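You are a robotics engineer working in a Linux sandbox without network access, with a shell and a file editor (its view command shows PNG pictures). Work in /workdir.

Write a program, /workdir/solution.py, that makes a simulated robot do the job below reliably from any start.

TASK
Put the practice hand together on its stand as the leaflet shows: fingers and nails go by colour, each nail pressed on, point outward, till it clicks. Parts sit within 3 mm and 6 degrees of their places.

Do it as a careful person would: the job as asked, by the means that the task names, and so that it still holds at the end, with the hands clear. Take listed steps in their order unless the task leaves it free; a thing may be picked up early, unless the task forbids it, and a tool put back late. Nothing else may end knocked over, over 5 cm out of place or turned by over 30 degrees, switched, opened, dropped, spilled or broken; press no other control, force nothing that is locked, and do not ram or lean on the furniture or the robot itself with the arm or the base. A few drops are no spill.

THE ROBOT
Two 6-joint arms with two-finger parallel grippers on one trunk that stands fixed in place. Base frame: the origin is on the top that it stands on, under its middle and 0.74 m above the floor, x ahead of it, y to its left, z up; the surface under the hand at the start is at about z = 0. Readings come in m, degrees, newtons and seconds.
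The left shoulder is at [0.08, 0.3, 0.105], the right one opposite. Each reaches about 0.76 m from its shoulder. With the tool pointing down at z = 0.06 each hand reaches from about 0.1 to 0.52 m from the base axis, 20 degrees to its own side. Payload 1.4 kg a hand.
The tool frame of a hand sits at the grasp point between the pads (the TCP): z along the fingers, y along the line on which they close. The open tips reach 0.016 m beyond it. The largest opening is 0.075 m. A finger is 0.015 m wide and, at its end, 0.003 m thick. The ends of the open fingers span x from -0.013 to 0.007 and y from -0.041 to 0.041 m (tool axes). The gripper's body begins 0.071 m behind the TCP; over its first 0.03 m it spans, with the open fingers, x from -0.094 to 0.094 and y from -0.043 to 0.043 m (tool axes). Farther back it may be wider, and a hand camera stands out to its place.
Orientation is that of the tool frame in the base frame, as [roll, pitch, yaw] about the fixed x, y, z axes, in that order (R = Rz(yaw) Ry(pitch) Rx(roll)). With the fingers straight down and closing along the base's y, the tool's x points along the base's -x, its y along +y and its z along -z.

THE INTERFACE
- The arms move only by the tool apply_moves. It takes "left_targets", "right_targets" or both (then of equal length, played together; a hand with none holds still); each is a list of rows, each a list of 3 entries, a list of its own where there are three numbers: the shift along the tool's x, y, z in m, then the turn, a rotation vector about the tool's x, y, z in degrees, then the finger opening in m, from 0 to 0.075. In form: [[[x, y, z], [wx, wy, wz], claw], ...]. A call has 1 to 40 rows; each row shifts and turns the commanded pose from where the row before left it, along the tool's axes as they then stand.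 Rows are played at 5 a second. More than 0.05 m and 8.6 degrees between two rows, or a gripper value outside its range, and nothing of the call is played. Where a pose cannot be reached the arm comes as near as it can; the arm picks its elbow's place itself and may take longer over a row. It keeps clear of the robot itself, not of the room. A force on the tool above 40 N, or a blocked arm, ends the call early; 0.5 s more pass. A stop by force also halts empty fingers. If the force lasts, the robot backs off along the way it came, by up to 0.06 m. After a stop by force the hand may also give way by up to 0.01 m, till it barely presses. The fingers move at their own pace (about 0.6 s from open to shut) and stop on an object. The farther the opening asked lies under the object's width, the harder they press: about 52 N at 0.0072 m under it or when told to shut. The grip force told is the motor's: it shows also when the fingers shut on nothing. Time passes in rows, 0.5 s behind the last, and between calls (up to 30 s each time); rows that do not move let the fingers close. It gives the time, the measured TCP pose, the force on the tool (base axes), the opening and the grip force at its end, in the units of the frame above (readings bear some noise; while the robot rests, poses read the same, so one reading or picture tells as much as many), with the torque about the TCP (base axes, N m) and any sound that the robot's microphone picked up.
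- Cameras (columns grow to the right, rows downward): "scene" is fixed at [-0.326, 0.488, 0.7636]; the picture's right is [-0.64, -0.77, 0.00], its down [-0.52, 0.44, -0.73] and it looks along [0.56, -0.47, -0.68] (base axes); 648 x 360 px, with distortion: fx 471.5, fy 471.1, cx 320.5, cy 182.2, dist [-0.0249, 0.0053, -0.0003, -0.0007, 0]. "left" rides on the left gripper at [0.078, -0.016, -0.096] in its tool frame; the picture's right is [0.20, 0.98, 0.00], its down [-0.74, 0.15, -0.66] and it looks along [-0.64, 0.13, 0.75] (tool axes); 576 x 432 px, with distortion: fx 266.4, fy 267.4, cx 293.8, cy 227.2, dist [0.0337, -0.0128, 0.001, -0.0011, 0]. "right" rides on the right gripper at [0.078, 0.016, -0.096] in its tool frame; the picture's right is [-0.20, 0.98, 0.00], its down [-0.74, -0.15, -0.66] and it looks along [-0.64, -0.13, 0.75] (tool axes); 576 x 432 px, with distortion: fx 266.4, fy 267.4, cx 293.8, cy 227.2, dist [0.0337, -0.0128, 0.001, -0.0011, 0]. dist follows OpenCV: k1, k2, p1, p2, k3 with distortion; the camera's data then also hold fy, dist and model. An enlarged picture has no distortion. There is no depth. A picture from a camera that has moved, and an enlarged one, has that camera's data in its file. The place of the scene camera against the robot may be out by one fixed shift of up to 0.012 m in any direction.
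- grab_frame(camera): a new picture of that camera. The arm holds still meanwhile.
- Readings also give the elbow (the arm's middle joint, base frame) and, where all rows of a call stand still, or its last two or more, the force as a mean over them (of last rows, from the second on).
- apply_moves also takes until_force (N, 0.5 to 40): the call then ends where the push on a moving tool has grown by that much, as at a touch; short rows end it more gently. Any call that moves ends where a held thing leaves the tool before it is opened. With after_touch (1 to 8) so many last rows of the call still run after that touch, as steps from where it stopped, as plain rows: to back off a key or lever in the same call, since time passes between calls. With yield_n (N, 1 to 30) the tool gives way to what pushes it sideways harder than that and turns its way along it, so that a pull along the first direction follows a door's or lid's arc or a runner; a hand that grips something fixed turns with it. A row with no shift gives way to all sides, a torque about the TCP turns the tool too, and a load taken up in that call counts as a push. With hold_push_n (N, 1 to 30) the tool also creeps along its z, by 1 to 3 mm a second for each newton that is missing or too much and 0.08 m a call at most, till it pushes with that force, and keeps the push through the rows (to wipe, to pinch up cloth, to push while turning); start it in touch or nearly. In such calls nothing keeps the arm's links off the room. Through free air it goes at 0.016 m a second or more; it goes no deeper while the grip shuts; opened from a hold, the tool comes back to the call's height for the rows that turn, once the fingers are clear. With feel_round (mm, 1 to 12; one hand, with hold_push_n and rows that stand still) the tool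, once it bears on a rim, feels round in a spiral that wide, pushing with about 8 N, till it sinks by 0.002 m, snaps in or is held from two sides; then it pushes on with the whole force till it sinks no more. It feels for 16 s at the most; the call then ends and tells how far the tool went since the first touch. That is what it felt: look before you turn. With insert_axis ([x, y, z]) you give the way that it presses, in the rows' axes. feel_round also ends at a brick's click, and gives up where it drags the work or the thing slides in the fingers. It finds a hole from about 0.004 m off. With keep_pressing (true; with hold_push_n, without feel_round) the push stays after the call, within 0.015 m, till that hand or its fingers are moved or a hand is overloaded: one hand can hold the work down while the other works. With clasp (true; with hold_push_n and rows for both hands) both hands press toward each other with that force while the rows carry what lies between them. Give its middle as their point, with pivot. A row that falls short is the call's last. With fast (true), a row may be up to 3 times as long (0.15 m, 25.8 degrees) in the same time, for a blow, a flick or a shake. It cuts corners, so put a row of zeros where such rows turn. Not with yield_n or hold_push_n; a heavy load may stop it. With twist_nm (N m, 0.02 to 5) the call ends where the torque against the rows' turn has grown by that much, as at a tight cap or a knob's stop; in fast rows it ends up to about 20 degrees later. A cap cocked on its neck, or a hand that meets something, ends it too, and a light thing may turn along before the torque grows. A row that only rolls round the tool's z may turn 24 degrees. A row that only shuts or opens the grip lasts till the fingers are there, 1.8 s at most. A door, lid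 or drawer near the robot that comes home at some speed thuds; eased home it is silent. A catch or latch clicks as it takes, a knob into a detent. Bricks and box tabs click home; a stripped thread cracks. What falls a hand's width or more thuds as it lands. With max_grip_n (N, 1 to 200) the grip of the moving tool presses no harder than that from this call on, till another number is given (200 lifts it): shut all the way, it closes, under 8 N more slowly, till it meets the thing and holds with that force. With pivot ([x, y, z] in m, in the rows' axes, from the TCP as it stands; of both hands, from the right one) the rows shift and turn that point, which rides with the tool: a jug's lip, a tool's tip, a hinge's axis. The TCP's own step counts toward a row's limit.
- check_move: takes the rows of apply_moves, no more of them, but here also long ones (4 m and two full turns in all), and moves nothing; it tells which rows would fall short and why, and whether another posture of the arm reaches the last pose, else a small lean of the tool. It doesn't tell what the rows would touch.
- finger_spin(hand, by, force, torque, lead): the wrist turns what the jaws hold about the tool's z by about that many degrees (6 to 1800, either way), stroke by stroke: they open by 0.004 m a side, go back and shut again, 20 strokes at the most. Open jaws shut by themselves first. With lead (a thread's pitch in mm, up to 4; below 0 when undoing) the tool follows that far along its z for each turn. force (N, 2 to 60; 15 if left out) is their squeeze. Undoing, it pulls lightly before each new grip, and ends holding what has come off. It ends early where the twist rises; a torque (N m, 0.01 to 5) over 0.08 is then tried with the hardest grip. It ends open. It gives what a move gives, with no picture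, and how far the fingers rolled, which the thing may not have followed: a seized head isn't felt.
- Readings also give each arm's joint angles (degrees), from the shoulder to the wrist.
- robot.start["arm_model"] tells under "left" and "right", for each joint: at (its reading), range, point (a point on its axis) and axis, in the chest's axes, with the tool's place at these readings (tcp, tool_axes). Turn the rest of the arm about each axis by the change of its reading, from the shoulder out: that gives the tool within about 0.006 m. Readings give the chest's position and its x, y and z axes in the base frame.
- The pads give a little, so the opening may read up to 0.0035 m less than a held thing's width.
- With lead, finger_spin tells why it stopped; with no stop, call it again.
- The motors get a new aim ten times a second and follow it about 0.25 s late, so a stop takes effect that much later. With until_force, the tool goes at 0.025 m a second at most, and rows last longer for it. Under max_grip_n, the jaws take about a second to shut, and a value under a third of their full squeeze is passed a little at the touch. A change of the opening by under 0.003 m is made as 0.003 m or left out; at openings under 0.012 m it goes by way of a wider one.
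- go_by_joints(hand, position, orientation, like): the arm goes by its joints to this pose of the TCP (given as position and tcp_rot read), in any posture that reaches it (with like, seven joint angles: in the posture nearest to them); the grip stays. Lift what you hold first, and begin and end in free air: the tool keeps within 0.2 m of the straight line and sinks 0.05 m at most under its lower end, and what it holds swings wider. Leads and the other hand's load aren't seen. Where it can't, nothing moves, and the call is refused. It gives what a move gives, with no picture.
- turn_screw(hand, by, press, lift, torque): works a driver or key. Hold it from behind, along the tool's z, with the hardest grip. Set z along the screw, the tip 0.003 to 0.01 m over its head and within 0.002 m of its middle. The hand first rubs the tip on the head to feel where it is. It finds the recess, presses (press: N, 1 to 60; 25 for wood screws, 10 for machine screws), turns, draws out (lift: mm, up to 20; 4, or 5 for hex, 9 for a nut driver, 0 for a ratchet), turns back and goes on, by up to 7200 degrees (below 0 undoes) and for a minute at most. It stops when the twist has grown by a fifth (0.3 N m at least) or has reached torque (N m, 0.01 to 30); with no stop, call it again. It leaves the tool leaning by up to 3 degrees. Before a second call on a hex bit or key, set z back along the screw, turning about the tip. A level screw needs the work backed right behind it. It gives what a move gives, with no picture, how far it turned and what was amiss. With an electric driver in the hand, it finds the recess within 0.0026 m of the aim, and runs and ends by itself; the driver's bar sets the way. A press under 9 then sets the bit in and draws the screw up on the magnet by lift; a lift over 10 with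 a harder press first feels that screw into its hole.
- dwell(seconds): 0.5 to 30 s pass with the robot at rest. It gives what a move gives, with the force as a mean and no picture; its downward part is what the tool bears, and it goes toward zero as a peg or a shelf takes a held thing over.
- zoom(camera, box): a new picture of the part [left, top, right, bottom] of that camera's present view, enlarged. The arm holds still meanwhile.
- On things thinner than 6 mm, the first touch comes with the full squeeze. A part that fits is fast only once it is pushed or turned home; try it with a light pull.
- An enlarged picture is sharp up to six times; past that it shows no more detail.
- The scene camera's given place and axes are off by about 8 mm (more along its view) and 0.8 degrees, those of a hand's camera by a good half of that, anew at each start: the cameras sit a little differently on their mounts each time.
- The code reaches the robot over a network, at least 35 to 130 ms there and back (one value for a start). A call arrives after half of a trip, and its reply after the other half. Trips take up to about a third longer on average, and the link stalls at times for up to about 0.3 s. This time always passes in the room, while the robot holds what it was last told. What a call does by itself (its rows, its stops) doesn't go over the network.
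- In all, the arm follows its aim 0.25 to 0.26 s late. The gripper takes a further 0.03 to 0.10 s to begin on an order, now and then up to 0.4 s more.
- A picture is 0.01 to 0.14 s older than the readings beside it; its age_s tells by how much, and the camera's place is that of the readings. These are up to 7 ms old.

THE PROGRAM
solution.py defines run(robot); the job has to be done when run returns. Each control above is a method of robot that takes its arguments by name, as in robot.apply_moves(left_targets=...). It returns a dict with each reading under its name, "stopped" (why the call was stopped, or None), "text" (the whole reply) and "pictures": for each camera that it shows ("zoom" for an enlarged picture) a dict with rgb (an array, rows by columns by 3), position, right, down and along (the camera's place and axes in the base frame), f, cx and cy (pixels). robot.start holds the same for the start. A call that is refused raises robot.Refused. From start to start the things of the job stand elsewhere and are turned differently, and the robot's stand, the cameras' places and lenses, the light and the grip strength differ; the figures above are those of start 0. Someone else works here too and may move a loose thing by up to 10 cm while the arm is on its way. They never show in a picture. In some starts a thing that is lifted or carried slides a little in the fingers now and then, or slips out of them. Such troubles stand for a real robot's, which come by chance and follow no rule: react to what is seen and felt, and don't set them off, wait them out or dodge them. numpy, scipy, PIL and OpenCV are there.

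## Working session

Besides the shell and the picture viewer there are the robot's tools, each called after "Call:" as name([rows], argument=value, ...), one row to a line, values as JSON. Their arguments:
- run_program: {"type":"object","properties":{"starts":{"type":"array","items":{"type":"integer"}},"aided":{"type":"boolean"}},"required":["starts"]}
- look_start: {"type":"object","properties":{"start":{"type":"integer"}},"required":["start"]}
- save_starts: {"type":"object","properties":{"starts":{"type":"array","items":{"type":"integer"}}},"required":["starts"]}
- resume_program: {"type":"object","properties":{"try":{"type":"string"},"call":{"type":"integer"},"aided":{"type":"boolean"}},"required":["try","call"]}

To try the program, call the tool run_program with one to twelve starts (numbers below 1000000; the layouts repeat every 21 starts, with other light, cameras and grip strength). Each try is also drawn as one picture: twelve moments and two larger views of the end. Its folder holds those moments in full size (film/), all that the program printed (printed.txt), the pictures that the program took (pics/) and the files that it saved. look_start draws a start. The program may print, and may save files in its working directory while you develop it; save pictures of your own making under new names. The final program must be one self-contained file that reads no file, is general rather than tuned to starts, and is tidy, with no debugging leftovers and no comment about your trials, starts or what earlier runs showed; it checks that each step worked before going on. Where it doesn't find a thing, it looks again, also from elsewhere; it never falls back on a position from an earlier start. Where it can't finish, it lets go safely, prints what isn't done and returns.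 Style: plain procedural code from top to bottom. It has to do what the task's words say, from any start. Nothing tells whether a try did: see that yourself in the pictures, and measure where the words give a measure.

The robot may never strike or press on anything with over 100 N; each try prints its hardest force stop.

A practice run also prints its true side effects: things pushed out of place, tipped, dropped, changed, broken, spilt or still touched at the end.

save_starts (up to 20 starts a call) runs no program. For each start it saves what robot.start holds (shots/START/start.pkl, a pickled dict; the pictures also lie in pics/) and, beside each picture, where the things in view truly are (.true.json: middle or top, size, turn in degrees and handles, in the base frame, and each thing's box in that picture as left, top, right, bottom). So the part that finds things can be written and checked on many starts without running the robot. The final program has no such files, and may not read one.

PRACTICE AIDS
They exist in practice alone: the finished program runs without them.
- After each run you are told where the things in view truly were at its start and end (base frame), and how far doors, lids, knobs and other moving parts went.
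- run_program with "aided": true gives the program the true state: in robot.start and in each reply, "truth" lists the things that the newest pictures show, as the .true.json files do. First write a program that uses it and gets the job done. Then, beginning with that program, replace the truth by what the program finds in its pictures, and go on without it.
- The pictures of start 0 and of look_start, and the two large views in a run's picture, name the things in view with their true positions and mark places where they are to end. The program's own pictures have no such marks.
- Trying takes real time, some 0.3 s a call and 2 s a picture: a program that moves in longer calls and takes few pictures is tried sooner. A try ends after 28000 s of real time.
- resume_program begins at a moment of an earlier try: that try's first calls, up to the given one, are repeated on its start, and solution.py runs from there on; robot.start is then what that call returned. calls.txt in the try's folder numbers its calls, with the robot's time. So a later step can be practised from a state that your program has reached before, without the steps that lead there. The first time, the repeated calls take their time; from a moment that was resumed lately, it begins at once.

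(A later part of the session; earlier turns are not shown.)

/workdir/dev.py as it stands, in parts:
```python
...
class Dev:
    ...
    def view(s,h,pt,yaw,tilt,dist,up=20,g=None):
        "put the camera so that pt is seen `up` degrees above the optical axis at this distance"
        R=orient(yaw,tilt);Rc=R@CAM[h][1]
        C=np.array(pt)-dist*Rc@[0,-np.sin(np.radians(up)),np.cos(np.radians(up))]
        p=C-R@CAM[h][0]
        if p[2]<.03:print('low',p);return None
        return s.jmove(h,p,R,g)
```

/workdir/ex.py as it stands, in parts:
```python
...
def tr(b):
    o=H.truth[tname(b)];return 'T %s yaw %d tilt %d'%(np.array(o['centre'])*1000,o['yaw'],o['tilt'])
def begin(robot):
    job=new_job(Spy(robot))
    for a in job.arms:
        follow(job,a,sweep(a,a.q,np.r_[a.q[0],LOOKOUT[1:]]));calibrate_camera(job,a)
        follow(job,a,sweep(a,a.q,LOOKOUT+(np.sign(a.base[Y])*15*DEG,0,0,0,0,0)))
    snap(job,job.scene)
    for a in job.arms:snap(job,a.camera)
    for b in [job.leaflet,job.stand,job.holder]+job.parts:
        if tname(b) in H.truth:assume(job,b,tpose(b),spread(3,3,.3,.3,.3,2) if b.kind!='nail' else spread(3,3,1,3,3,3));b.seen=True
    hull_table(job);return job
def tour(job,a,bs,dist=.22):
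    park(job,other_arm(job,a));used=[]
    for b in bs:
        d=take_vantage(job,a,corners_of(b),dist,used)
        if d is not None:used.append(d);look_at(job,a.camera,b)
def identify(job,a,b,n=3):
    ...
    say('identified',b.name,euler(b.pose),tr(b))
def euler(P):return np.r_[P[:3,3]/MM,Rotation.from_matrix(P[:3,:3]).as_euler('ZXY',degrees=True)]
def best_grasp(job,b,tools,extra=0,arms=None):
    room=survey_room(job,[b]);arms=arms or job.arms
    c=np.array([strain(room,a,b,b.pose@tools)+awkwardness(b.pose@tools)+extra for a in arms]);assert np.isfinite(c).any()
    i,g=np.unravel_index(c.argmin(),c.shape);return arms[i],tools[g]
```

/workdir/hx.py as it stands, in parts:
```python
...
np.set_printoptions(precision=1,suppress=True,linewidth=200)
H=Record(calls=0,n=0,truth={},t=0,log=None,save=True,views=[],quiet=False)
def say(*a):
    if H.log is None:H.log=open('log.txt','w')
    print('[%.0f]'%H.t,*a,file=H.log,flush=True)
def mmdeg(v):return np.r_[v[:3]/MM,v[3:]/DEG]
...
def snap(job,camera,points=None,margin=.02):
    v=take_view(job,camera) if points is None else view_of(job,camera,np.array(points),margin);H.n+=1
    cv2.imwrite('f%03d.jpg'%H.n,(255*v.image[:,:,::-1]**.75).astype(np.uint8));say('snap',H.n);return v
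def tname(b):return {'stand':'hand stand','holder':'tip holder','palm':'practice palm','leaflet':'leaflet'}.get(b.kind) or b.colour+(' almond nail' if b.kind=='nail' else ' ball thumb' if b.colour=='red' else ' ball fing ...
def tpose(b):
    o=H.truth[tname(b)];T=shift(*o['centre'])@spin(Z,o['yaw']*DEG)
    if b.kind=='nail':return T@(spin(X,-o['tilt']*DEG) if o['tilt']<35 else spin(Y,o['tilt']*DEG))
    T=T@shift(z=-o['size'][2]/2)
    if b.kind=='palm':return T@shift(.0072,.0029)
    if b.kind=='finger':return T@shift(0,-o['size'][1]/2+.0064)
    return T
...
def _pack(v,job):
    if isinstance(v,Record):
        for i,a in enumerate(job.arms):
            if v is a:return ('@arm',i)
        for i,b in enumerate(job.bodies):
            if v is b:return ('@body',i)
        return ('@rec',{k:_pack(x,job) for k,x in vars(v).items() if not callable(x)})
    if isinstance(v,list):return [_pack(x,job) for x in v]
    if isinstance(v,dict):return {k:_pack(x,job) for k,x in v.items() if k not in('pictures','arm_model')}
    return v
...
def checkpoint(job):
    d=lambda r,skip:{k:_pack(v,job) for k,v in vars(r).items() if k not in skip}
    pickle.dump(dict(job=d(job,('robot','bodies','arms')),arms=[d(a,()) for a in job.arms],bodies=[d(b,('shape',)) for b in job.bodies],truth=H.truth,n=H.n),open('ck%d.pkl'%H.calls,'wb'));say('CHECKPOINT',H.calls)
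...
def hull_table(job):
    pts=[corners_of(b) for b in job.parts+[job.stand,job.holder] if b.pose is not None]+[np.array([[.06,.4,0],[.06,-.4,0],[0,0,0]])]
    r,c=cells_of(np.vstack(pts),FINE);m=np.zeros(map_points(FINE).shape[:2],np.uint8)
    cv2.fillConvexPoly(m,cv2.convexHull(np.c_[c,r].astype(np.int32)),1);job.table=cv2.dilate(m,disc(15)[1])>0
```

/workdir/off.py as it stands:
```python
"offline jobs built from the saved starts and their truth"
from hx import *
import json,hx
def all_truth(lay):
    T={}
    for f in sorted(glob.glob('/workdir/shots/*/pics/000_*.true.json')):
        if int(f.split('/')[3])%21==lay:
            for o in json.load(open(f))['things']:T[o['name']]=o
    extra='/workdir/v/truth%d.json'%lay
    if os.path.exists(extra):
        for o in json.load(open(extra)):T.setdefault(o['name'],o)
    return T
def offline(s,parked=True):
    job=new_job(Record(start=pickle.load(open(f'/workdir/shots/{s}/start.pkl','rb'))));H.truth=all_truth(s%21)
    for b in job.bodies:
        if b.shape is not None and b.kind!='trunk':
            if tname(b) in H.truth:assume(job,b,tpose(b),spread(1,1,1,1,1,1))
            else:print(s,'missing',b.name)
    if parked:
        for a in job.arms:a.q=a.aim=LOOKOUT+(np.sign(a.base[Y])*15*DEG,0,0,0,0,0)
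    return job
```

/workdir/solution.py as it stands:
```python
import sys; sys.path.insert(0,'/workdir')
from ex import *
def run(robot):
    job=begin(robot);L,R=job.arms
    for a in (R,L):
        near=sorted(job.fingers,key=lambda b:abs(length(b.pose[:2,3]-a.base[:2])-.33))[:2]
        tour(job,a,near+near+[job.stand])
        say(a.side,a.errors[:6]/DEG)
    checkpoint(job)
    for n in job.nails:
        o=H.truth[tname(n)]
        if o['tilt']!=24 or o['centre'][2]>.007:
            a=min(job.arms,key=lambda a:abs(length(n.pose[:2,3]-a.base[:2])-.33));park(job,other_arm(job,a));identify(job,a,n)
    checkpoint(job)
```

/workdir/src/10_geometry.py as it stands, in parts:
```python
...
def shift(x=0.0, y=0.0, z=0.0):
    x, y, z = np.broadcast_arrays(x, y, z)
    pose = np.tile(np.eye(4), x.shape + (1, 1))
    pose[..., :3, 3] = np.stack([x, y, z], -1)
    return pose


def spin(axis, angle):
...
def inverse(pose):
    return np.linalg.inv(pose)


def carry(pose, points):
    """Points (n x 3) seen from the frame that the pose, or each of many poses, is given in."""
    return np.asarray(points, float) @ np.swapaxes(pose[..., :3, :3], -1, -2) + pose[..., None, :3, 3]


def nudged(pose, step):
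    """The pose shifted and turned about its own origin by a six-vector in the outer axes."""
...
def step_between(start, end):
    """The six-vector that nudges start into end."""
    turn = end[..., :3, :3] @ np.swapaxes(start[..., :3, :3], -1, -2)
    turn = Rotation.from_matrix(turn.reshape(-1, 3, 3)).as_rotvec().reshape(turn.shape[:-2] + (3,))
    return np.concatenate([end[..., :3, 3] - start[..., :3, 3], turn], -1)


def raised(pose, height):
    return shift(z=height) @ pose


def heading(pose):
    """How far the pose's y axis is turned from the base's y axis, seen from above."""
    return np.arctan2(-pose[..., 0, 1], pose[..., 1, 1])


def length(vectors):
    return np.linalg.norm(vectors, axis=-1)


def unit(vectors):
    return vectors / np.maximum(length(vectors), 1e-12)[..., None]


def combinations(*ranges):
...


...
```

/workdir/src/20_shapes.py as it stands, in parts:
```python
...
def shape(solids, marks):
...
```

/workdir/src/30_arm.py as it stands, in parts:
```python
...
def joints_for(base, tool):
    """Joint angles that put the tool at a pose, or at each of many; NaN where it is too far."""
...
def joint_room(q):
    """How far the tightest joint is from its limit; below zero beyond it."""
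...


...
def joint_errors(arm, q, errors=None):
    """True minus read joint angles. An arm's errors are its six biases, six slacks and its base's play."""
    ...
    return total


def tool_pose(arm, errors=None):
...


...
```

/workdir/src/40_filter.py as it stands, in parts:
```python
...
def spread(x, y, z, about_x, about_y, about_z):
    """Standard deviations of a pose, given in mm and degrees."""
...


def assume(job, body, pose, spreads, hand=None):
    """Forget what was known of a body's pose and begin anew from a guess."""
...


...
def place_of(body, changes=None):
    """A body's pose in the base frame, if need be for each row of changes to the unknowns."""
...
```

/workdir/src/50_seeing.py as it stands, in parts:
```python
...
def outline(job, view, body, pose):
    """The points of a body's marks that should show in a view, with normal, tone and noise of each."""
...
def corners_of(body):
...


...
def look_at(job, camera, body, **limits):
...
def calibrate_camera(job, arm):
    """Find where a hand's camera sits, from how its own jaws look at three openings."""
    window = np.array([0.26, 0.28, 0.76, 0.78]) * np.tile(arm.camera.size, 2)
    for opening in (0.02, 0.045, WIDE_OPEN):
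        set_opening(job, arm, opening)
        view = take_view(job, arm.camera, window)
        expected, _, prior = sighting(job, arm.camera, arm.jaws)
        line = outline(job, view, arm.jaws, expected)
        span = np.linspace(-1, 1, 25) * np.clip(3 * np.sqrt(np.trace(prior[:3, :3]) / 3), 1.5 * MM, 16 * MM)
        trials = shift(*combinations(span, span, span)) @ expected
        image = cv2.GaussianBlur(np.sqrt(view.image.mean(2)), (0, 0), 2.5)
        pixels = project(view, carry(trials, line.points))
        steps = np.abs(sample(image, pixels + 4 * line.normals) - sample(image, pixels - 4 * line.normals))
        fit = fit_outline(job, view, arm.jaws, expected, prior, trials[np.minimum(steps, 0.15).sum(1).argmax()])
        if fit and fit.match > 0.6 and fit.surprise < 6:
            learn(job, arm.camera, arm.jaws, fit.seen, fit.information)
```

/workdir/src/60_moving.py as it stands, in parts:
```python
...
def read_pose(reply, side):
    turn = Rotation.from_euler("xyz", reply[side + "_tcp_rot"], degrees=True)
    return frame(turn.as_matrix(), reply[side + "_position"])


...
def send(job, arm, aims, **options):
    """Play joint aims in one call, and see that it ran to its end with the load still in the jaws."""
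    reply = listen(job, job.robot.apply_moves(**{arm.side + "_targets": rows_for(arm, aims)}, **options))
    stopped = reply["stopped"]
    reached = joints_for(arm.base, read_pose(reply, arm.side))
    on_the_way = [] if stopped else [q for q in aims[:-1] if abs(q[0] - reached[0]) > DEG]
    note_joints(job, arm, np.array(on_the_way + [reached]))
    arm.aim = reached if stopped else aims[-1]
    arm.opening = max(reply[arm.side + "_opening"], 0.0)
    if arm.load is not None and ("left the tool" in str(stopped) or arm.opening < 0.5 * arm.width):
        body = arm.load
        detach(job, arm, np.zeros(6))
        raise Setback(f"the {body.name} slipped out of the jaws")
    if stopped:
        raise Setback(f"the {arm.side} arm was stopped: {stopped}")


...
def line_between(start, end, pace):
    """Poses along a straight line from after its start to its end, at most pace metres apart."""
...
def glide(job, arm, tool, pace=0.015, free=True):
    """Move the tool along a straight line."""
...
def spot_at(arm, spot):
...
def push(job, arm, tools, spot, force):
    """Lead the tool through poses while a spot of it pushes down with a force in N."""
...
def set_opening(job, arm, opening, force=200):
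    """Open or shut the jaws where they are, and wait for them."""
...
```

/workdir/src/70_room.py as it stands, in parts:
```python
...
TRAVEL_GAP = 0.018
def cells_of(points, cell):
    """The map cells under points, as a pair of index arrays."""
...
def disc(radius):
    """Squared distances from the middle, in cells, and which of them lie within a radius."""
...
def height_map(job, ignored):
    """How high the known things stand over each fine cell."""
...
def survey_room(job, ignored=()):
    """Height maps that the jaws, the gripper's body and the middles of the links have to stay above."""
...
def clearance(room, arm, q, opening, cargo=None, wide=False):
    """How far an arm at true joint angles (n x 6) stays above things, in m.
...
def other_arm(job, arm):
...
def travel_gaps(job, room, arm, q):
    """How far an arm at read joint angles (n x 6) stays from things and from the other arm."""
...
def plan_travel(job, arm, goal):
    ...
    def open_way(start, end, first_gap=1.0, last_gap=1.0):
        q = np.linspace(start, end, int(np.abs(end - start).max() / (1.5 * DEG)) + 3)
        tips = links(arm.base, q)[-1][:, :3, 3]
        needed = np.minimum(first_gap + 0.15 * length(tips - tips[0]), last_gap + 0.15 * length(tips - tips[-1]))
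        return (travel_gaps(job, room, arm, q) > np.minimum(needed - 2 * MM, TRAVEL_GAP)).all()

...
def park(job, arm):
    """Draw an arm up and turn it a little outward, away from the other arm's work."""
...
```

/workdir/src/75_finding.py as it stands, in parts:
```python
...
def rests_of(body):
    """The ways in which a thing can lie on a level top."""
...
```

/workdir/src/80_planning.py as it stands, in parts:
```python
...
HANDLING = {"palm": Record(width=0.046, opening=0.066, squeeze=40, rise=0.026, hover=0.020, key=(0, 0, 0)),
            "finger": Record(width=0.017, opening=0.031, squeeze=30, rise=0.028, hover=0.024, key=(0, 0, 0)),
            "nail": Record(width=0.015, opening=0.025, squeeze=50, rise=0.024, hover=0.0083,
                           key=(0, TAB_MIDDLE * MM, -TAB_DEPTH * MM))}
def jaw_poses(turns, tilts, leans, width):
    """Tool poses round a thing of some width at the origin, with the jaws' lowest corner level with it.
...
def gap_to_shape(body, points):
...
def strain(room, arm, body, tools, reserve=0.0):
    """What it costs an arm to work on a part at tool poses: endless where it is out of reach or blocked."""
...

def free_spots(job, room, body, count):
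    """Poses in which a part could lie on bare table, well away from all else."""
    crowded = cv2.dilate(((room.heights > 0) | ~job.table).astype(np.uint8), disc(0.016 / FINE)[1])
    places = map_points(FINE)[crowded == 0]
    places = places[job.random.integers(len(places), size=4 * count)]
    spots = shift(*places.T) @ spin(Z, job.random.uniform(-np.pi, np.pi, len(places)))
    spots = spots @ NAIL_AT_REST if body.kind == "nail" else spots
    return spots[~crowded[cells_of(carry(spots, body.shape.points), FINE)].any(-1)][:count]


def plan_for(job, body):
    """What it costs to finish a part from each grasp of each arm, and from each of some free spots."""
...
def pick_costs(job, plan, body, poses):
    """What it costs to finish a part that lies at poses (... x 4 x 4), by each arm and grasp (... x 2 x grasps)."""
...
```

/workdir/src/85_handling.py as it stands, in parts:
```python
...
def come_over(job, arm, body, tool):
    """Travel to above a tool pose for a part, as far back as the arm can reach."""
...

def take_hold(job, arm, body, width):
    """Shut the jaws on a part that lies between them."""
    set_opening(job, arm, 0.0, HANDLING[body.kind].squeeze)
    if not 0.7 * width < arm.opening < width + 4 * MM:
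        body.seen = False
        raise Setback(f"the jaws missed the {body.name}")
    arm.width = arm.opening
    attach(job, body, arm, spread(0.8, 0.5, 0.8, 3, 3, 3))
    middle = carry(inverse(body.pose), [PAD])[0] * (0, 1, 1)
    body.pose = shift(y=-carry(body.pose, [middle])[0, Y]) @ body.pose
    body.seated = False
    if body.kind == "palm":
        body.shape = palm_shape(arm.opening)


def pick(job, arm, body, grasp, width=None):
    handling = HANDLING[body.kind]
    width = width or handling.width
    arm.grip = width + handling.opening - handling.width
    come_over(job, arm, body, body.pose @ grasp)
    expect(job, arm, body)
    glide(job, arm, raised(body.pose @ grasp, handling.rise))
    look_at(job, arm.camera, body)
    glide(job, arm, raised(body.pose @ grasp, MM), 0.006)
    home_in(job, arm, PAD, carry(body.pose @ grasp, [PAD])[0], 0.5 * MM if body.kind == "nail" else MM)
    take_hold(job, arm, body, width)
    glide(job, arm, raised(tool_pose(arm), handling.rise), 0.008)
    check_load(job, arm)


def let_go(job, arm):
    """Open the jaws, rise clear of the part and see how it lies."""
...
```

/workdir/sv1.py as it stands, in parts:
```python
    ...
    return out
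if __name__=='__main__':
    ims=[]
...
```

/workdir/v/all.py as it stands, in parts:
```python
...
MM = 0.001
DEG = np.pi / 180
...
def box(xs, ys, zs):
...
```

Call:
run_program(starts=[2,7,4], aided=true)

```text
start 2: the program crashed; ended at 17 s after 19 calls; force stops 0; side effects: none; picture: runs/025_start2/film.png
truly, at the start (base frame, m): hand stand middle [0.494, -0.021, 0.015], turned -3.0 degrees; practice palm middle [0.744, -0.133, 0.011], turned 49.0 degrees; red ball thumb middle [0.187, 0.056, 0.008], turned -98.0 degrees; yellow ball finger middle [0.297, 0.069, 0.008], turned 108.0 degrees; green ball finger middle [0.135, 0.162, 0.008], turned 3.0 degrees; blue ball finger middle [0.415, 0.202, 0.008], turned 62.0 degrees; purple ball finger middle [0.211, 0.197, 0.008], turned 159.0 degrees; red almond nail middle [0.29, 0.0, 0.006], turned -93.0 degrees; yellow almond nail middle [0.124, 0.13, 0.009], turned -98.0 degrees; green almond nail middle [0.346, -0.074, 0.02], turned -4.0 degrees; blue almond nail middle [0.287, -0.08, 0.011], turned -167.0 degrees; purple almond nail middle [0.236, -0.015, 0.006], turned -154.0 degrees; leaflet middle [0.446, -0.352, 0.133], turned -178.0 degrees; tip holder middle [0.254, -0.072, 0.01], turned -4.0 degrees
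truly, at the end (base frame, m): hand stand middle [0.494, -0.021, 0.015], turned -3.0 degrees; practice palm middle [0.744, -0.133, 0.011], turned 49.0 degrees; red ball thumb middle [0.187, 0.056, 0.008], turned -98.0 degrees; yellow ball finger middle [0.297, 0.069, 0.008], turned 108.0 degrees; green ball finger middle [0.135, 0.162, 0.008], turned 3.0 degrees; blue ball finger middle [0.415, 0.202, 0.008], turned 62.0 degrees; purple ball finger middle [0.211, 0.197, 0.008], turned 159.0 degrees; red almond nail middle [0.29, 0.0, 0.006], turned -93.0 degrees; yellow almond nail middle [0.124, 0.13, 0.009], turned -98.0 degrees; green almond nail middle [0.346, -0.074, 0.02], turned -4.0 degrees; blue almond nail middle [0.287, -0.08, 0.011], turned -167.0 degrees; purple almond nail middle [0.236, -0.015, 0.006], turned -154.0 degrees; leaflet middle [0.446, -0.352, 0.133], turned -178.0 degrees; tip holder middle [0.254, -0.072, 0.01], turned -4.0 degrees
Traceback (most recent call last):
  File "solution.py", line 7, in run
    tour(job,a,near+near+[job.stand])
    ~~~~^^^^^^^^^^^^^^^^^^^^^^^^^^^^^
  File "/workdir/ex.py", line 17, in tour
    d=take_vantage(job,a,corners_of(b),dist,used)
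  File "/workdir/v/all.py", line 1061, in take_vantage
  File "/workdir/v/all.py", line 1014, in plan_travel
TypeError: can't multiply sequence by non-int of type 'numpy.bool'

start 7: the program crashed; ended at 16 s after 19 calls; force stops 0; side effects: none; picture: runs/025_start7/film.png
truly, at the start (base frame, m): hand stand middle [0.48, -0.054, 0.015], turned -1.0 degrees; practice palm middle [0.72, -0.03, 0.011], turned -162.0 degrees; red ball thumb middle [0.04, 0.078, 0.008], turned 95.0 degrees; yellow ball finger middle [0.289, 0.07, 0.008], turned 0.0 degrees; green ball finger middle [0.142, 0.179, 0.008], turned -53.0 degrees; blue ball finger middle [0.369, 0.141, 0.008], turned 115.0 degrees; purple ball finger middle [0.21, 0.059, 0.008], turned 169.0 degrees; red almond nail middle [0.293, 0.142, 0.006], turned -117.0 degrees; yellow almond nail middle [0.156, 0.01, 0.006], turned 57.0 degrees; green almond nail middle [0.339, 0.041, 0.006], turned -22.0 degrees; blue almond nail middle [0.238, -0.005, 0.006], turned 26.0 degrees; purple almond nail middle [0.174, -0.036, 0.005], turned -72.0 degrees; leaflet middle [0.59, -0.332, 0.133], turned 172.0 degrees; tip holder middle [0.217, -0.074, 0.01], turned -7.0 degrees
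truly, at the end (base frame, m): hand stand middle [0.48, -0.054, 0.015], turned -1.0 degrees; practice palm middle [0.72, -0.03, 0.011], turned -162.0 degrees; red ball thumb middle [0.04, 0.078, 0.008], turned 95.0 degrees; yellow ball finger middle [0.289, 0.07, 0.008], turned 0.0 degrees; green ball finger middle [0.142, 0.179, 0.008], turned -53.0 degrees; blue ball finger middle [0.369, 0.141, 0.008], turned 115.0 degrees; purple ball finger middle [0.21, 0.059, 0.008], turned 169.0 degrees; red almond nail middle [0.293, 0.142, 0.006], turned -117.0 degrees; yellow almond nail middle [0.156, 0.01, 0.006], turned 57.0 degrees; green almond nail middle [0.339, 0.041, 0.006], turned -22.0 degrees; blue almond nail middle [0.238, -0.005, 0.006], turned 26.0 degrees; purple almond nail middle [0.174, -0.036, 0.005], turned -72.0 degrees; leaflet middle [0.59, -0.332, 0.133], turned 172.0 degrees; art brush middle [-0.035, -0.405, 0.125], turned -85.0 degrees; art brush middle [-0.045, -0.412, 0.126], turned -82.0 degrees; art brush middle [-0.062, -0.407, 0.126], turned -130.0 degrees
Traceback (most recent call last):
  File "solution.py", line 7, in run
    tour(job,a,near+near+[job.stand])
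    ~~~~^^^^^^^^^^^^^^^^^^^^^^^^^^^^^
  File "/workdir/ex.py", line 17, in tour
    d=take_vantage(job,a,corners_of(b),dist,used)
  File "/workdir/v/all.py", line 1061, in take_vantage
  File "/workdir/v/all.py", line 1014, in plan_travel
TypeError: can't multiply sequence by non-int of type 'numpy.bool'

start 4: the program crashed; ended at 16 s after 19 calls; force stops 0; side effects: none; picture: runs/025_start4/film.png
truly, at the start (base frame, m): hand stand middle [0.511, 0.015, 0.015], turned 4.0 degrees; practice palm middle [0.752, 0.102, 0.011], turned -128.0 degrees; red ball thumb middle [0.159, -0.105, 0.008], turned 89.0 degrees; yellow ball finger middle [0.281, 0.048, 0.008], turned -6.0 degrees; green ball finger middle [0.081, 0.156, 0.008], turned 78.0 degrees; blue ball finger middle [0.346, 0.066, 0.008], turned 9.0 degrees; purple ball finger middle [0.198, 0.046, 0.008], turned -91.0 degrees; red almond nail middle [0.275, -0.052, 0.012], turned -36.0 degrees; yellow almond nail middle [0.09, 0.078, 0.006], turned 5.0 degrees; green almond nail middle [0.326, -0.104, 0.006], turned 92.0 degrees; blue almond nail middle [0.229, -0.143, 0.006], turned 173.0 degrees; purple almond nail middle [0.136, 0.026, 0.006], turned 14.0 degrees; leaflet middle [0.552, -0.259, 0.133], turned -176.0 degrees; tip holder middle [0.245, -0.047, 0.01], turned 0.0 degrees; tall glass middle [-0.049, -0.39, 0.075], turned 180.0 degrees; art brush middle [-0.062, -0.407, 0.126], turned -130.0 degrees
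truly, at the end (base frame, m): hand stand middle [0.511, 0.015, 0.015], turned 4.0 degrees; practice palm middle [0.752, 0.102, 0.011], turned -128.0 degrees; red ball thumb middle [0.159, -0.105, 0.008], turned 89.0 degrees; yellow ball finger middle [0.281, 0.048, 0.008], turned -6.0 degrees; green ball finger middle [0.081, 0.156, 0.008], turned 78.0 degrees; blue ball finger middle [0.346, 0.066, 0.008], turned 9.0 degrees; purple ball finger middle [0.198, 0.046, 0.008], turned -91.0 degrees; red almond nail middle [0.275, -0.052, 0.012], turned -36.0 degrees; yellow almond nail middle [0.09, 0.078, 0.006], turned 5.0 degrees; green almond nail middle [0.326, -0.104, 0.006], turned 92.0 degrees; blue almond nail middle [0.229, -0.143, 0.006], turned 173.0 degrees; purple almond nail middle [0.136, 0.026, 0.006], turned 14.0 degrees; leaflet middle [0.552, -0.259, 0.133], turned -176.0 degrees; art brush middle [-0.035, -0.405, 0.125], turned -85.0 degrees; art brush middle [-0.045, -0.412, 0.126], turned -82.0 degrees
Traceback (most recent call last):
  File "solution.py", line 7, in run
    tour(job,a,near+near+[job.stand])
    ~~~~^^^^^^^^^^^^^^^^^^^^^^^^^^^^^
  File "/workdir/ex.py", line 17, in tour
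    d=take_vantage(job,a,corners_of(b),dist,used)
  File "/workdir/v/all.py", line 1061, in take_vantage
  File "/workdir/v/all.py", line 1014, in plan_travel
TypeError: can't multiply sequence by non-int of type 'numpy.bool'
```

```bash
cd /workdir && python3 - <<'EOF'
def sub(f,a,b,n=1):
    s=open(f).read();assert s.count(a)>=1,(f,a);open(f,'w').write(s.replace(a,b) if n==0 else s.replace(a,b,n))
sub('src/70_room.py','return (travel_gaps(job, room, arm, q) > np.minimum(needed - 2 * MM, TRAVEL_GAP)).all()','return bool((travel_gaps(job, room, arm, q) > np.minimum(needed - 2 * MM, TRAVEL_GAP)).all())')
EOF
cat > mock.py <<'EOF'
"a kinematic stand-in for the robot, with perfect sight: smoke tests only"
from hx import *
import hx,off
class Mock:
    class Refused(Exception):pass
    def __init__(s,n):
        s.w=off.offline(n,False);s.start=dict(s.w.robot.start);s.start['truth']=list(H.truth.values());s.t=0
        s.T={a.side:read_pose(s.start,a.side) for a in s.w.arms};s.open={'left':.075,'right':.075};s.held={};s.heard=''
        s.by={b.name:b for b in s.w.bodies}
        for b in s.w.parts:
            if b.kind=='nail' and H.truth[tname(b)]['tilt']>35:b.pose=shift(*b.pose[:2,3])@spin(Z,heading(b.pose))@NAIL_AT_REST
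        hx._fit=s.fit;H.save=False
    def arm(s,side):return s.w.arms[side=='right']
    def reply(s):
        r=dict(stopped=None,text='',t=s.t,heard=s.heard);s.heard=''
        for k,T in s.T.items():
            r[k+'_position']=T[:3,3];r[k+'_tcp_rot']=Rotation.from_matrix(T[:3,:3]).as_euler('xyz',degrees=True);r[k+'_opening']=s.open[k]
        return r
    def apply_moves(s,**kw):
        for side in s.T:
            rows=kw.get(side+'_targets',[]);assert len(rows)<=40,len(rows);a=s.arm(side)
            for d,w,g in rows:
                assert length(np.array(d))<=.05 and length(np.array(w))<=8.6 and 0<=g<=.075
                old=tool_pose(a);s.T[side]=s.T[side]@nudged(np.eye(4),np.r_[d,np.array(w)*DEG]);a.q=joints_for(a.base,s.T[side]);s.t+=.2
                assert np.isfinite(a.q).all();T=tool_pose(a)
                if side in s.held:
                    b,rel=s.held[side];b.pose=T@rel
                    if g>s.open[side]:
                        del s.held[side];e=step_between(b.parent.pose@b.seat,b.pose)
                        if length(e[:2])<.004:b.pose=b.parent.pose@b.seat;s.heard='snap'*(b.kind=='nail')
                        else:b.pose=shift(*b.pose[:2,3])@spin(Z,heading(b.pose))@rests_of(b)[0]
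                    else:continue
                p=carry(T,[PAD])
                if g<.002 and s.open[side]>.012:
                    b=min(s.w.parts,key=lambda b:gap_to_shape(b,carry(inverse(b.pose),p))[0])
                    if gap_to_shape(b,carry(inverse(b.pose),p))[0]<.005:
                        s.held[side]=(b,inverse(T)@b.pose);s.open[side]=.026 if b.kind=='nail' and abs(s.held[side][1][1,1])>.7 else HANDLING[b.kind].width;continue
                if g<.002:
                    for b in s.w.parts:
                        if gap_to_shape(b,carry(inverse(b.pose)@old,[TIP]))[0]<.005:b.pose=shift(*(carry(T,[TIP])-carry(old,[TIP]))[0,:2])@b.pose
                s.open[side]=g
        return s.reply()
    def zoom(s,camera,box):
        c=s.by[camera];P=c.nominal if camera=='scene' else s.T[camera]@c.nominal;k=c.size[0]/(box[2]-box[0]);r=s.reply()
        r['pictures']={'zoom':dict(rgb=np.zeros((int(c.size[1]),int(c.size[0]),3),np.uint8),position=P[:3,3],right=P[:3,0],down=P[:3,1],along=P[:3,2],f=c.focal*k,cx=(c.centre[0]-box[0])*k,cy=(c.centre[1]-box[1])*k)}
        return r
    def fit(s,job,view,body,expected,prior,start=None):
        pose=inverse(place_of(s.by[view.camera.name]))@place_of(s.by[body.name]);n=len(outline(job,view,body,pose).points)
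        if n<12:return None
        e=step_between(expected,pose)
        return Record(pose=pose,seen=pose,information=np.diag(1/spread(.2,.2,.5,.5,.5,.5)**2),surprise=min(np.sqrt(e@np.linalg.solve(prior,e)),3),match=1,count=n,quality=1-length(e[3:]))
if __name__=='__main__':
    import runpy;os.makedirs('/workdir/v/mock',exist_ok=True);os.chdir('/workdir/v/mock')
    for n in sys.argv[1:]:
        H.log=open('log%s.txt'%n,'w');H.calls=0;t=time.time();m=Mock(int(n));runpy.run_path('/workdir/solution.py')['run'](m)
        print(n,'calls',H.calls,'robot s %d'%m.t,'cpu %d'%(time.time()-t),''.join('+' if length(step_between(b.parent.pose@b.seat,b.pose))<1e-6 else '-' for b in m.w.parts),flush=True)
EOF
python3 mock.py 2 7 4
```

```text
2 calls 62 robot s 101 cpu 6 -----------
7 calls 55 robot s 91 cpu 5 -----------
4 calls 49 robot s 74 cpu 5 -----------
```

```bash
cd /workdir && cat > src/86_helping.py <<'EOF'


# ---------------------------------------------------------------- parts that lie badly

def middle_of(body):
    return (body.shape.corners.min(0) + body.shape.corners.max(0)) / 2


def tip_of_part(pose):
    """How far a part is tipped from upright."""
    return np.arccos(np.clip(pose[..., Z, Z], -1, 1))


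def lowest_of(body, poses):
    return carry(poses, body.shape.corners)[..., Z].min(-1)


def set_upright(job, body):
    """Take a part that lies on its side or back, and put it down as nearly upright as the wrist allows."""
    handling, room = HANDLING[body.kind], survey_room(job, [body])
    middle = carry(body.pose, [middle_of(body) * (0, 1, 0)])[0]
    floor = max(lowest_of(body, body.pose), 0) + 1.5 * MM
    offsets, turns, tilts = combinations((-4 * MM, 0, 4 * MM), (-np.pi / 2, np.pi / 2), np.arange(-39, 40, 6) * DEG)
    tools = shift(*middle[:2], floor) @ spin(Z, heading(body.pose)) @ shift(y=offsets) @ jaw_poses(turns, tilts, 0, 0)
    pick_cost = np.array([strain(room, arm, body, tools) for arm in job.arms])
    count = 6000
    places = free_spots(job, room, body, count, 0.035)[:, :2, 3]
    turns, tilts, leans = job.random.uniform((-np.pi, -0.75, -0.9), (np.pi, 0.75, 0.9), (len(places), 3)).T
    ends = shift(*places.T, 4 * MM) @ jaw_poses(turns, tilts, leans * job.random.integers(0, 2, len(places)), handling.opening)
    end_cost = np.array([strain(room, arm, body, ends) for arm in job.arms]) + length(places - middle[:2])
    lying = ends[:, None] @ inverse(tools) @ body.pose
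    left_over = tip_of_part(lying @ inverse(rests_of(body)[0]))
    costs = 8 * left_over + (lowest_of(body, lying) - 4 * MM) / (6 * MM) + end_cost[:, :, None] + pick_cost[:, None]
    if not np.isfinite(costs).any():
        return False
    which, end, grasp = np.unravel_index(costs.argmin(), costs.shape)
    arm = job.arms[which]
    say('upright', arm.side, 'left over', left_over[end, grasp] / DEG, 'lowest', lowest_of(body, lying[end, grasp]) / MM, offsets[grasp])
    pick(job, arm, body, inverse(body.pose) @ tools[grasp], squeeze=H.squeeze)
    tool = raised(ends[end], max(-lowest_of(body, ends[end] @ body.pose), -2 * MM))
    come_over(job, arm, body, tool)
    glide(job, arm, raised(tool, 0.01))
    glide(job, arm, tool, 0.003, free=False)
    say('down', euler(place_of(body)), tr(body))
    if left_over[end, grasp] > 45 * DEG:
        away = unit(-place_of(body)[:2, Z])
        for k, (a, d) in enumerate(((0, 2), (7, 3), (14, 5), (21, 7), (28, 8))):
            glide(job, arm, shift(*a * MM * away, -d * MM) @ tool, 0.003, free=False)
            look_at(job, arm.camera, body) if 0 else snap(job, arm.camera, corners_of(body), .01)
            say('stroke', mmdeg(step_between(tool, tool_pose(arm))), tr(body))
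    let_go(job, arm)
    body.seen = False
    return True


def space_map(job, room):
    """How far each fine cell is from all things and from the end of the bare table."""
    return cv2.distanceTransform(((room.heights == 0) & job.table).astype(np.uint8), cv2.DIST_L2, 5) * FINE


def drag_routes(job, plan, body):
    """Shifts that take a part along the bare table toward where it can be picked up, the best first."""
    space, outline_points = space_map(job, plan.room), carry(body.pose, body.shape.points)
    least = min(space[cells_of(outline_points, FINE)].min(), 0.015) - FINE

    def passable(starts, ends):
        steps = np.linspace(starts, ends, 16)[..., None, :] + outline_points[:, :2]
        return space[cells_of(steps, FINE)].min((0, -1)) >= least

    middle = carry(body.pose, [middle_of(body)])[0]
    goals = carry(plan.spots[:300], [middle_of(body)])[:, 0, :2] - middle[:2]
    goals = goals[passable(goals, goals)]
    turned = [shift(*(goals + middle[:2]).T) @ spin(Z, angle * DEG) @ shift(*-middle[:2]) @ body.pose for angle in (-20, 20)]
    costs = np.max([pick_costs(job, plan, body, poses).min((1, 2)) for poses in turned], 0) + 10 * length(goals)
    goals, costs = goals[np.argsort(costs)[:25]], np.sort(costs)[:25]
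    stops = job.random.uniform(-0.3, 0.3, (500, 2))
    stops = np.vstack([goals, stops[length(stops) > 0.04]])
    stops = stops[passable(np.zeros_like(stops), stops)]
    onward = [np.where(passable(stops, stops * 0 + goal), cost + 10 * (length(goal - stops) - length(goal)), np.inf)
              + 2 * (length(goal - stops) > 0) for goal, cost in zip(goals, costs)]
    costs = np.min(onward, 0) + 10 * length(stops) + 5 * np.min([length(goal - stops) for goal in goals], 0)
    return stops[np.argsort(costs)][np.isfinite(np.sort(costs))]


def drag_tools(job, room, arm, touch, route):
    """Tool poses that draw shut jaws' tips along a route from a point, as upright as the arm can reach."""
    points = touch + np.linspace(0, 1, 7)[:, None] * np.r_[route, 0]
    bearings = np.arctan2(*(points - arm.base).T[[Y, X]])
    turns, tilts, leans = job.random.uniform((-2, -0.7, -1.05), (2, 0.7, 1.05), (500, 3)).T
    tools = shift(*points.T)[:, None] @ spin(Z, bearings)[:, None] @ jaw_poses(turns, tilts, leans, 5 * MM)
    q = joints_for(arm.base, np.concatenate([raised(tools[[0, -1]], 0.02), tools]))
    usable = joint_room(q - joint_errors(arm, q)).min(0) > 2 * DEG
    usable[usable] = clearance(room, arm, q[:, usable], 0.0).min(0) > 3 * MM
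    return tools[:, np.where(usable, tools[0, :, Z, Z], 1).argmin()] if usable.any() else None


def drag(job, plan, body):
    """Draw a part that no grasp reaches across the table, with the shut jaws resting on it."""
    middle = carry(body.pose, [middle_of(body)])[0]
    top = height_map(job, [each for each in job.bodies if each is not body])
    for route in drag_routes(job, plan, body)[:40]:
        for arm in sorted(job.arms, key=lambda each: length(each.base - middle)):
            nearer = unit((arm.base - middle) * (1, 1, 0)) * 0.02 * (body.kind == "palm")
            touch = np.r_[(middle + nearer)[:2], top[cells_of(middle + nearer, FINE)] + 2 * MM * (body.kind == "palm")]
            tools = drag_tools(job, plan.room, arm, touch, route)
            if tools is None:
                continue
            say('drag', arm.side, route, 'touch', touch * 1000, euler(tools[0]), joints_for(arm.base, tools[0]) / DEG)
            arm.grip = 0.0
            held = inverse(body.pose) @ tools[0]
            come_over(job, arm, body, tools[0])
            look_at(job, arm.camera, body)
            tools = body.pose @ held @ inverse(tools[0]) @ tools
            glide(job, arm, raised(tools[0], 0.015))
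            glide(job, arm, tools[0], 0.004, free=False)
            push(job, arm, [tools[0]] * 2, TIP, H.force)
            say('touch', mmdeg(step_between(tools[0], tool_pose(arm))), tr(body))
            for start, end in zip(tools, tools[1:]):
                push(job, arm, line_between(start, end, 0.008), TIP, H.force)
                snap(job, job.scene, [spot_at(arm, TIP)], .1)
                say('dragging', mmdeg(step_between(end, tool_pose(arm))), spot_at(arm, TIP) * 1000, tr(body))
            push(job, arm, [tool_pose(arm)] * 2, TIP, 0)
            glide(job, arm, raised(tool_pose(arm), 0.02))
            body.pose, body.seen = shift(*route) @ body.pose, False
            return True
    return False
EOF
python3 - <<'EOF'
def sub(f,a,b,n=1):
    s=open(f).read();assert s.count(a)>=1,(f,a);open(f,'w').write(s.replace(a,b) if n==0 else s.replace(a,b,n))
sub('src/80_planning.py','def free_spots(job, room, body, count):','def free_spots(job, room, body, count, margin=0.016):')
sub('src/80_planning.py','disc(0.016 / FINE)','disc(margin / FINE)')
sub('src/85_handling.py','''def take_hold(job, arm, body, width):''','''def take_hold(job, arm, body, squeeze):''')
sub('src/85_handling.py','''    set_opening(job, arm, 0.0, HANDLING[body.kind].squeeze)
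''','''    width = HANDLING[body.kind].width
    set_opening(job, arm, 0.0, squeeze)
''')
sub('src/85_handling.py','''def pick(job, arm, body, grasp, width=None):''','''def pick(job, arm, body, grasp, squeeze=None):''')
sub('src/85_handling.py','''    width = width or handling.width
    arm.grip = width + handling.opening - handling.width
''','''    arm.grip = handling.opening
''')
sub('src/85_handling.py','take_hold(job, arm, body, width)\n','take_hold(job, arm, body, squeeze or handling.squeeze)\n')
s=open('ex.py').read();t=s[s.index('def tr('):s.index('def begin')];e=s[s.index('def euler'):s.index('def best_grasp')]
open('ex.py','w').write(s.replace(t,'').replace(e,''));open('hx.py','a').write(t+e)
sub('hx.py','disc(15)[1]','disc(60)[1]')
sub('hx.py','quiet=False)','quiet=False,force=4,squeeze=6)')
EOF
cat > solution.py <<'EOF'
import sys; sys.path.insert(0,'/workdir')
from ex import *
import traceback
def near_arm(job,b):return min(job.arms,key=lambda a:abs(length(b.pose[:2,3]-a.base[:2])-.33))
def refind(job,b):
    a=near_arm(job,b);park(job,other_arm(job,a));snap(job,job.scene)
    if b.kind=='nail':identify(job,a,b,2)
    else:assume(job,b,tpose(b),spread(3,3,.3,.3,.3,2));tour(job,a,[b,b],.28)
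def run(robot):
    job=begin(robot);L,R=job.arms
    for a in (R,L):
        near=sorted(job.fingers,key=lambda b:abs(length(b.pose[:2,3]-a.base[:2])-.33))[:2]
        tour(job,a,near+near+[job.stand])
        say(a.side,a.errors[:6]/DEG)
    odd=[n for n in job.nails if H.truth[tname(n)]['tilt']!=24 or H.truth[tname(n)]['centre'][2]>.007]
    for n in odd:refind(job,n)
    checkpoint(job)
    for b in job.parts:
      try:
        if b in odd and tip_of_part(b.pose)>33*DEG:
            say('UPRIGHT',b.name,set_upright(job,b));refind(job,b);checkpoint(job)
        for k in range(2):
          if length(b.pose[:2,3])>.5:
            plan=plan_for(job,b);plan.held=np.minimum(plan.held,9)
            if not np.isfinite(pick_costs(job,plan,b,b.pose)).any():
                refind(job,b);say('DRAG',b.name,drag(job,plan,b));refind(job,b);checkpoint(job)
      except Exception as e:
        say('EXC',traceback.format_exc()[-500:])
        for a in job.arms:
            if a.load:let_go(job,a)
EOF
sed -i 's/        if b in odd and/        if any(b is o for o in odd) and/' solution.py
python3 mock.py 2 7 13; grep -h -A6 "EXC" v/mock/log{2,7,13}.txt | head -40; grep -h "UPRIGHT\|DRAG\|drag \|upright" v/mock/log{2,7,13}.txt
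```

```text
2 calls 82 robot s 125 cpu 8 -----------
7 calls 118 robot s 156 cpu 11 -----------
13 missing tip holder
13 calls 223 robot s 213 cpu 21 -----------
[97] DRAG palm False
[118] DRAG palm False
[92] drag right [-0.1  0.1] touch [702.7 -37.7  20.5] [ 692.4  -43.6   33.3  131.   -46.7 -172.8] [  24.5   60.4   53.    19.7   -4.9 -101.3]
[100] DRAG palm True
[134] drag right [-0.   0.2] touch [683.2 -45.4  20.5] [ 672.3  -51.7   33.   133.7  -49.1 -168.3] [  25.2   52.8   70.3    6.9   -2.5 -102. ]
[143] DRAG palm True
[80] drag right [-0.1  0.2] touch [ 679.1 -539.4   16.3] [ 670.4 -534.7   30.4   72.4  -37.8 -175.2] [-15.7  63.6  41.3  37.4   6.  -88.5]
[91] DRAG red finger True
[102] drag right [0.  0.1] touch [ 663.1 -532.3   16.4] [ 654.8 -529.3   31.2   85.   -32.2 -172.6] [ -17.    59.3   47.2   40.5    0.9 -100.1]
[113] DRAG red finger True
[131] drag right [-0.1  0. ] touch [ 619.8 -531.7   12.1] [ 613.9 -528.3   27.4   73.1  -24.9 -177.8] [-17.7  57.9  46.2  50.9   1.9 -90.6]
[143] DRAG yellow nail True
[158] drag right [-0.1  0. ] touch [ 604.7 -524.    12.4] [ 599.  -522.1   27.7   82.2  -22.3 -179.8] [ -19.3   53.4   53.2   51.5   -4.2 -100.7]
[164] DRAG yellow nail True
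[179] drag right [-0.  0.] touch [ 552.2 -434.    11.8] [ 550.7 -434.8   28.5  -44.9    5.6  169.7] [-17.7  59.7  36.5  72.1  -0.2  27.7]
[184] DRAG purple nail True
[197] drag right [-0.1  0.1] touch [ 542.4 -433.1   11.7] [ 541.1 -431.8   27.7   65.8   -6.2  176.8] [-11.   51.6  52.3  69.4  -1.7 -76.8]
[205] DRAG purple nail True
```

```bash
cd /workdir && cat > t5.py <<'EOF'
from off import *
H.log=sys.stdout
for s in map(int,sys.argv[1:]):
    job=offline(s);hull_table(job);b=job.palm;plan=plan_for(job,b);plan.held=np.minimum(plan.held,9)
    t=time.time();routes=drag_routes(job,plan,b);print(s,len(routes),(routes[:5]*1000).round().tolist(),time.time()-t)
    m=carry(b.pose,[middle_of(b)])[0];m[2]=.022
    for a in job.arms:
        print(a.side,[k for k,r in enumerate(routes[:60]) if drag_tools(job,plan.room,a,m+.02*unit((a.base-m)*(1,1,0)),r) is not None][:10])
EOF
python3 t5.py 1 2 4 6 7 14 15 16
```

```text
1 54 [[-139.0, 151.0], [-176.0, 129.0], [-144.0, 138.0], [-168.0, 134.0], [-169.0, 166.0]] 0.5577352046966553
left [0, 1, 2, 3, 4, 5, 6, 7, 8, 9]
right [0, 1, 2, 3, 4, 5, 6, 7, 8, 9]
2 0 [] 0.3694877624511719
left []
right []
4 57 [[-118.0, 106.0], [-125.0, 104.0], [-95.0, 111.0], [-125.0, 122.0], [-132.0, 129.0]] 0.4830474853515625
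left [0, 1, 2, 3, 4, 5, 6, 7, 8, 9]
right []
6 36 [[-174.0, 190.0], [-193.0, 215.0], [-96.0, 106.0], [-147.0, 187.0], [-74.0, 105.0]] 0.45615148544311523
left [0, 1, 2, 3, 4, 5, 6, 7, 8, 9]
right [0, 1, 2, 3, 4, 5, 6, 7, 8, 9]
7 0 [] 0.5501346588134766
left []
right []
14 87 [[-115.0, 56.0], [-118.0, 53.0], [-132.0, 82.0], [-131.0, 90.0], [-130.0, 99.0]] 0.429720401763916
left [0, 1, 2, 3, 4, 5, 6, 7, 8, 9]
right []
15 37 [[-193.0, 179.0], [-209.0, 204.0], [-201.0, 191.0], [-140.0, 130.0], [-151.0, 180.0]] 0.3983454704284668
left [0, 1, 2, 3, 4, 5, 6, 7, 8, 9]
right [6, 10, 12]
16 0 [] 0.3377978801727295
left []
right []
```

Call:
run_program(starts=[1,7,13], aided=true)

```text
start 1: the program ran to its end; ended at 231 s after 149 calls; force stops 0; side effects: none; picture: runs/026_start1/film.png
truly, at the start (base frame, m): hand stand middle [0.508, -0.066, 0.015], turned 9.0 degrees; practice palm middle [0.712, 0.081, 0.011], turned -6.0 degrees; red ball thumb middle [0.04, 0.122, 0.008], turned -101.0 degrees; yellow ball finger middle [0.3, 0.124, 0.008], turned 8.0 degrees; green ball finger middle [0.092, -0.014, 0.008], turned -22.0 degrees; blue ball finger middle [0.352, 0.148, 0.008], turned 15.0 degrees; purple ball finger middle [0.226, 0.085, 0.008], turned 3.0 degrees; red almond nail middle [0.336, 0.011, 0.006], turned -155.0 degrees; yellow almond nail middle [0.176, 0.032, 0.006], turned 51.0 degrees; green almond nail middle [0.377, 0.07, 0.006], turned 52.0 degrees; blue almond nail middle [0.277, -0.236, 0.006], turned 4.0 degrees; purple almond nail middle [0.203, -0.147, 0.006], turned 79.0 degrees; leaflet middle [0.58, -0.344, 0.133], turned 175.0 degrees; tip holder middle [0.245, -0.047, 0.01], turned 0.0 degrees
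truly, at the end (base frame, m): hand stand middle [0.508, -0.066, 0.015], turned 9.0 degrees; practice palm middle [0.703, 0.086, 0.011], turned -8.0 degrees; red ball thumb middle [0.04, 0.122, 0.008], turned -101.0 degrees; yellow ball finger middle [0.3, 0.124, 0.008], turned 8.0 degrees; green ball finger middle [0.092, -0.014, 0.008], turned -22.0 degrees; blue ball finger middle [0.352, 0.148, 0.008], turned 15.0 degrees; purple ball finger middle [0.226, 0.085, 0.008], turned 3.0 degrees; red almond nail middle [0.336, 0.011, 0.006], turned -155.0 degrees; yellow almond nail middle [0.176, 0.032, 0.006], turned 51.0 degrees; green almond nail middle [0.357, 0.243, 0.006], turned 144.0 degrees; blue almond nail middle [0.277, -0.236, 0.006], turned 4.0 degrees; purple almond nail middle [0.203, -0.147, 0.006], turned 79.0 degrees; tip holder middle [0.245, -0.047, 0.01], turned 0.0 degrees; leaflet middle [0.58, -0.344, 0.133], turned 175.0 degrees; art brush middle [-0.035, -0.405, 0.125], turned -85.0 degrees; art brush middle [-0.045, -0.412, 0.126], turned -82.0 degrees

start 7: the program ran to its end; ended at 282 s after 164 calls; force stops 0; side effects: none; picture: runs/026_start7/film.png
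truly, at the start (base frame, m): hand stand middle [0.48, -0.054, 0.015], turned -1.0 degrees; practice palm middle [0.72, -0.03, 0.011], turned -162.0 degrees; red ball thumb middle [0.04, 0.078, 0.008], turned 95.0 degrees; yellow ball finger middle [0.289, 0.07, 0.008], turned 0.0 degrees; green ball finger middle [0.142, 0.179, 0.008], turned -53.0 degrees; blue ball finger middle [0.369, 0.141, 0.008], turned 115.0 degrees; purple ball finger middle [0.21, 0.059, 0.008], turned 169.0 degrees; red almond nail middle [0.293, 0.142, 0.006], turned -117.0 degrees; yellow almond nail middle [0.156, 0.01, 0.006], turned 57.0 degrees; green almond nail middle [0.339, 0.041, 0.006], turned -22.0 degrees; blue almond nail middle [0.238, -0.005, 0.006], turned 26.0 degrees; purple almond nail middle [0.174, -0.036, 0.005], turned -72.0 degrees; leaflet middle [0.59, -0.332, 0.133], turned 172.0 degrees; tip holder middle [0.217, -0.074, 0.01], turned -7.0 degrees
truly, at the end (base frame, m): hand stand middle [0.48, -0.054, 0.015], turned -1.0 degrees; practice palm middle [0.718, -0.025, 0.011], turned -164.0 degrees; red ball thumb middle [0.04, 0.078, 0.008], turned 95.0 degrees; yellow ball finger middle [0.289, 0.07, 0.008], turned 0.0 degrees; green ball finger middle [0.142, 0.179, 0.008], turned -53.0 degrees; blue ball finger middle [0.369, 0.141, 0.008], turned 115.0 degrees; purple ball finger middle [0.21, 0.059, 0.008], turned 169.0 degrees; red almond nail middle [0.361, 0.271, 0.006], turned -172.0 degrees; yellow almond nail middle [0.156, 0.01, 0.006], turned 57.0 degrees; green almond nail middle [0.339, 0.041, 0.006], turned -22.0 degrees; blue almond nail middle [0.238, -0.005, 0.006], turned 26.0 degrees; purple almond nail middle [0.174, -0.036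, 0.005], turned -72.0 degrees; tip holder middle [0.217, -0.074, 0.01], turned -7.0 degrees; leaflet middle [0.59, -0.332, 0.133], turned 172.0 degrees; tall glass middle [-0.049, -0.39, 0.075], turned 180.0 degrees; art brush middle [-0.035, -0.405, 0.125], turned -85.0 degrees

start 13: the program ran to its end; ended at 301 s after 185 calls; force stops 0; side effects: none; picture: runs/026_start13/film.png
truly, at the start (base frame, m): hand stand middle [0.364, -0.204, 0.015], turned 133.0 degrees; practice palm middle [0.218, 0.024, 0.011], turned 67.0 degrees; red ball thumb middle [0.679, -0.539, 0.008], turned 129.0 degrees; yellow ball finger middle [0.395, -0.441, 0.008], turned 111.0 degrees; green ball finger middle [0.569, -0.578, 0.008], turned -88.0 degrees; blue ball finger middle [0.271, -0.399, 0.008], turned 113.0 degrees; purple ball finger middle [0.464, -0.508, 0.008], turned -136.0 degrees; red almond nail middle [0.469, -0.395, 0.006], turned -51.0 degrees; yellow almond nail middle [0.616, -0.529, 0.006], turned -162.0 degrees; green almond nail middle [0.541, -0.232, 0.006], turned -8.0 degrees; blue almond nail middle [0.494, -0.454, 0.006], turned 35.0 degrees; purple almond nail middle [0.547, -0.431, 0.006], turned 168.0 degrees; leaflet middle [0.484, 0.039, 0.133], turned -46.0 degrees; cotton bud pot middle [0.065, 0.631, 0.048], turned -45.0 degrees
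truly, at the end (base frame, m): hand stand middle [0.364, -0.204, 0.015], turned 133.0 degrees; practice palm middle [0.218, 0.024, 0.011], turned 67.0 degrees; red ball thumb middle [0.648, -0.599, 0.008], turned 127.0 degrees; yellow ball finger middle [0.395, -0.441, 0.008], turned 111.0 degrees; green ball finger middle [0.569, -0.578, 0.008], turned -88.0 degrees; blue ball finger middle [0.271, -0.399, 0.008], turned 113.0 degrees; purple ball finger middle [0.464, -0.508, 0.008], turned -136.0 degrees; red almond nail middle [0.469, -0.395, 0.006], turned -51.0 degrees; yellow almond nail middle [0.61, -0.527, 0.005], turned -166.0 degrees; green almond nail middle [0.541, -0.232, 0.006], turned -8.0 degrees; blue almond nail middle [0.494, -0.454, 0.006], turned 35.0 degrees; purple almond nail middle [0.542, -0.428, 0.005], turned 169.0 degrees; tip holder middle [0.567, -0.359, 0.01], turned 135.0 degrees; leaflet middle [0.482, 0.037, 0.133], turned -45.0 degrees
```

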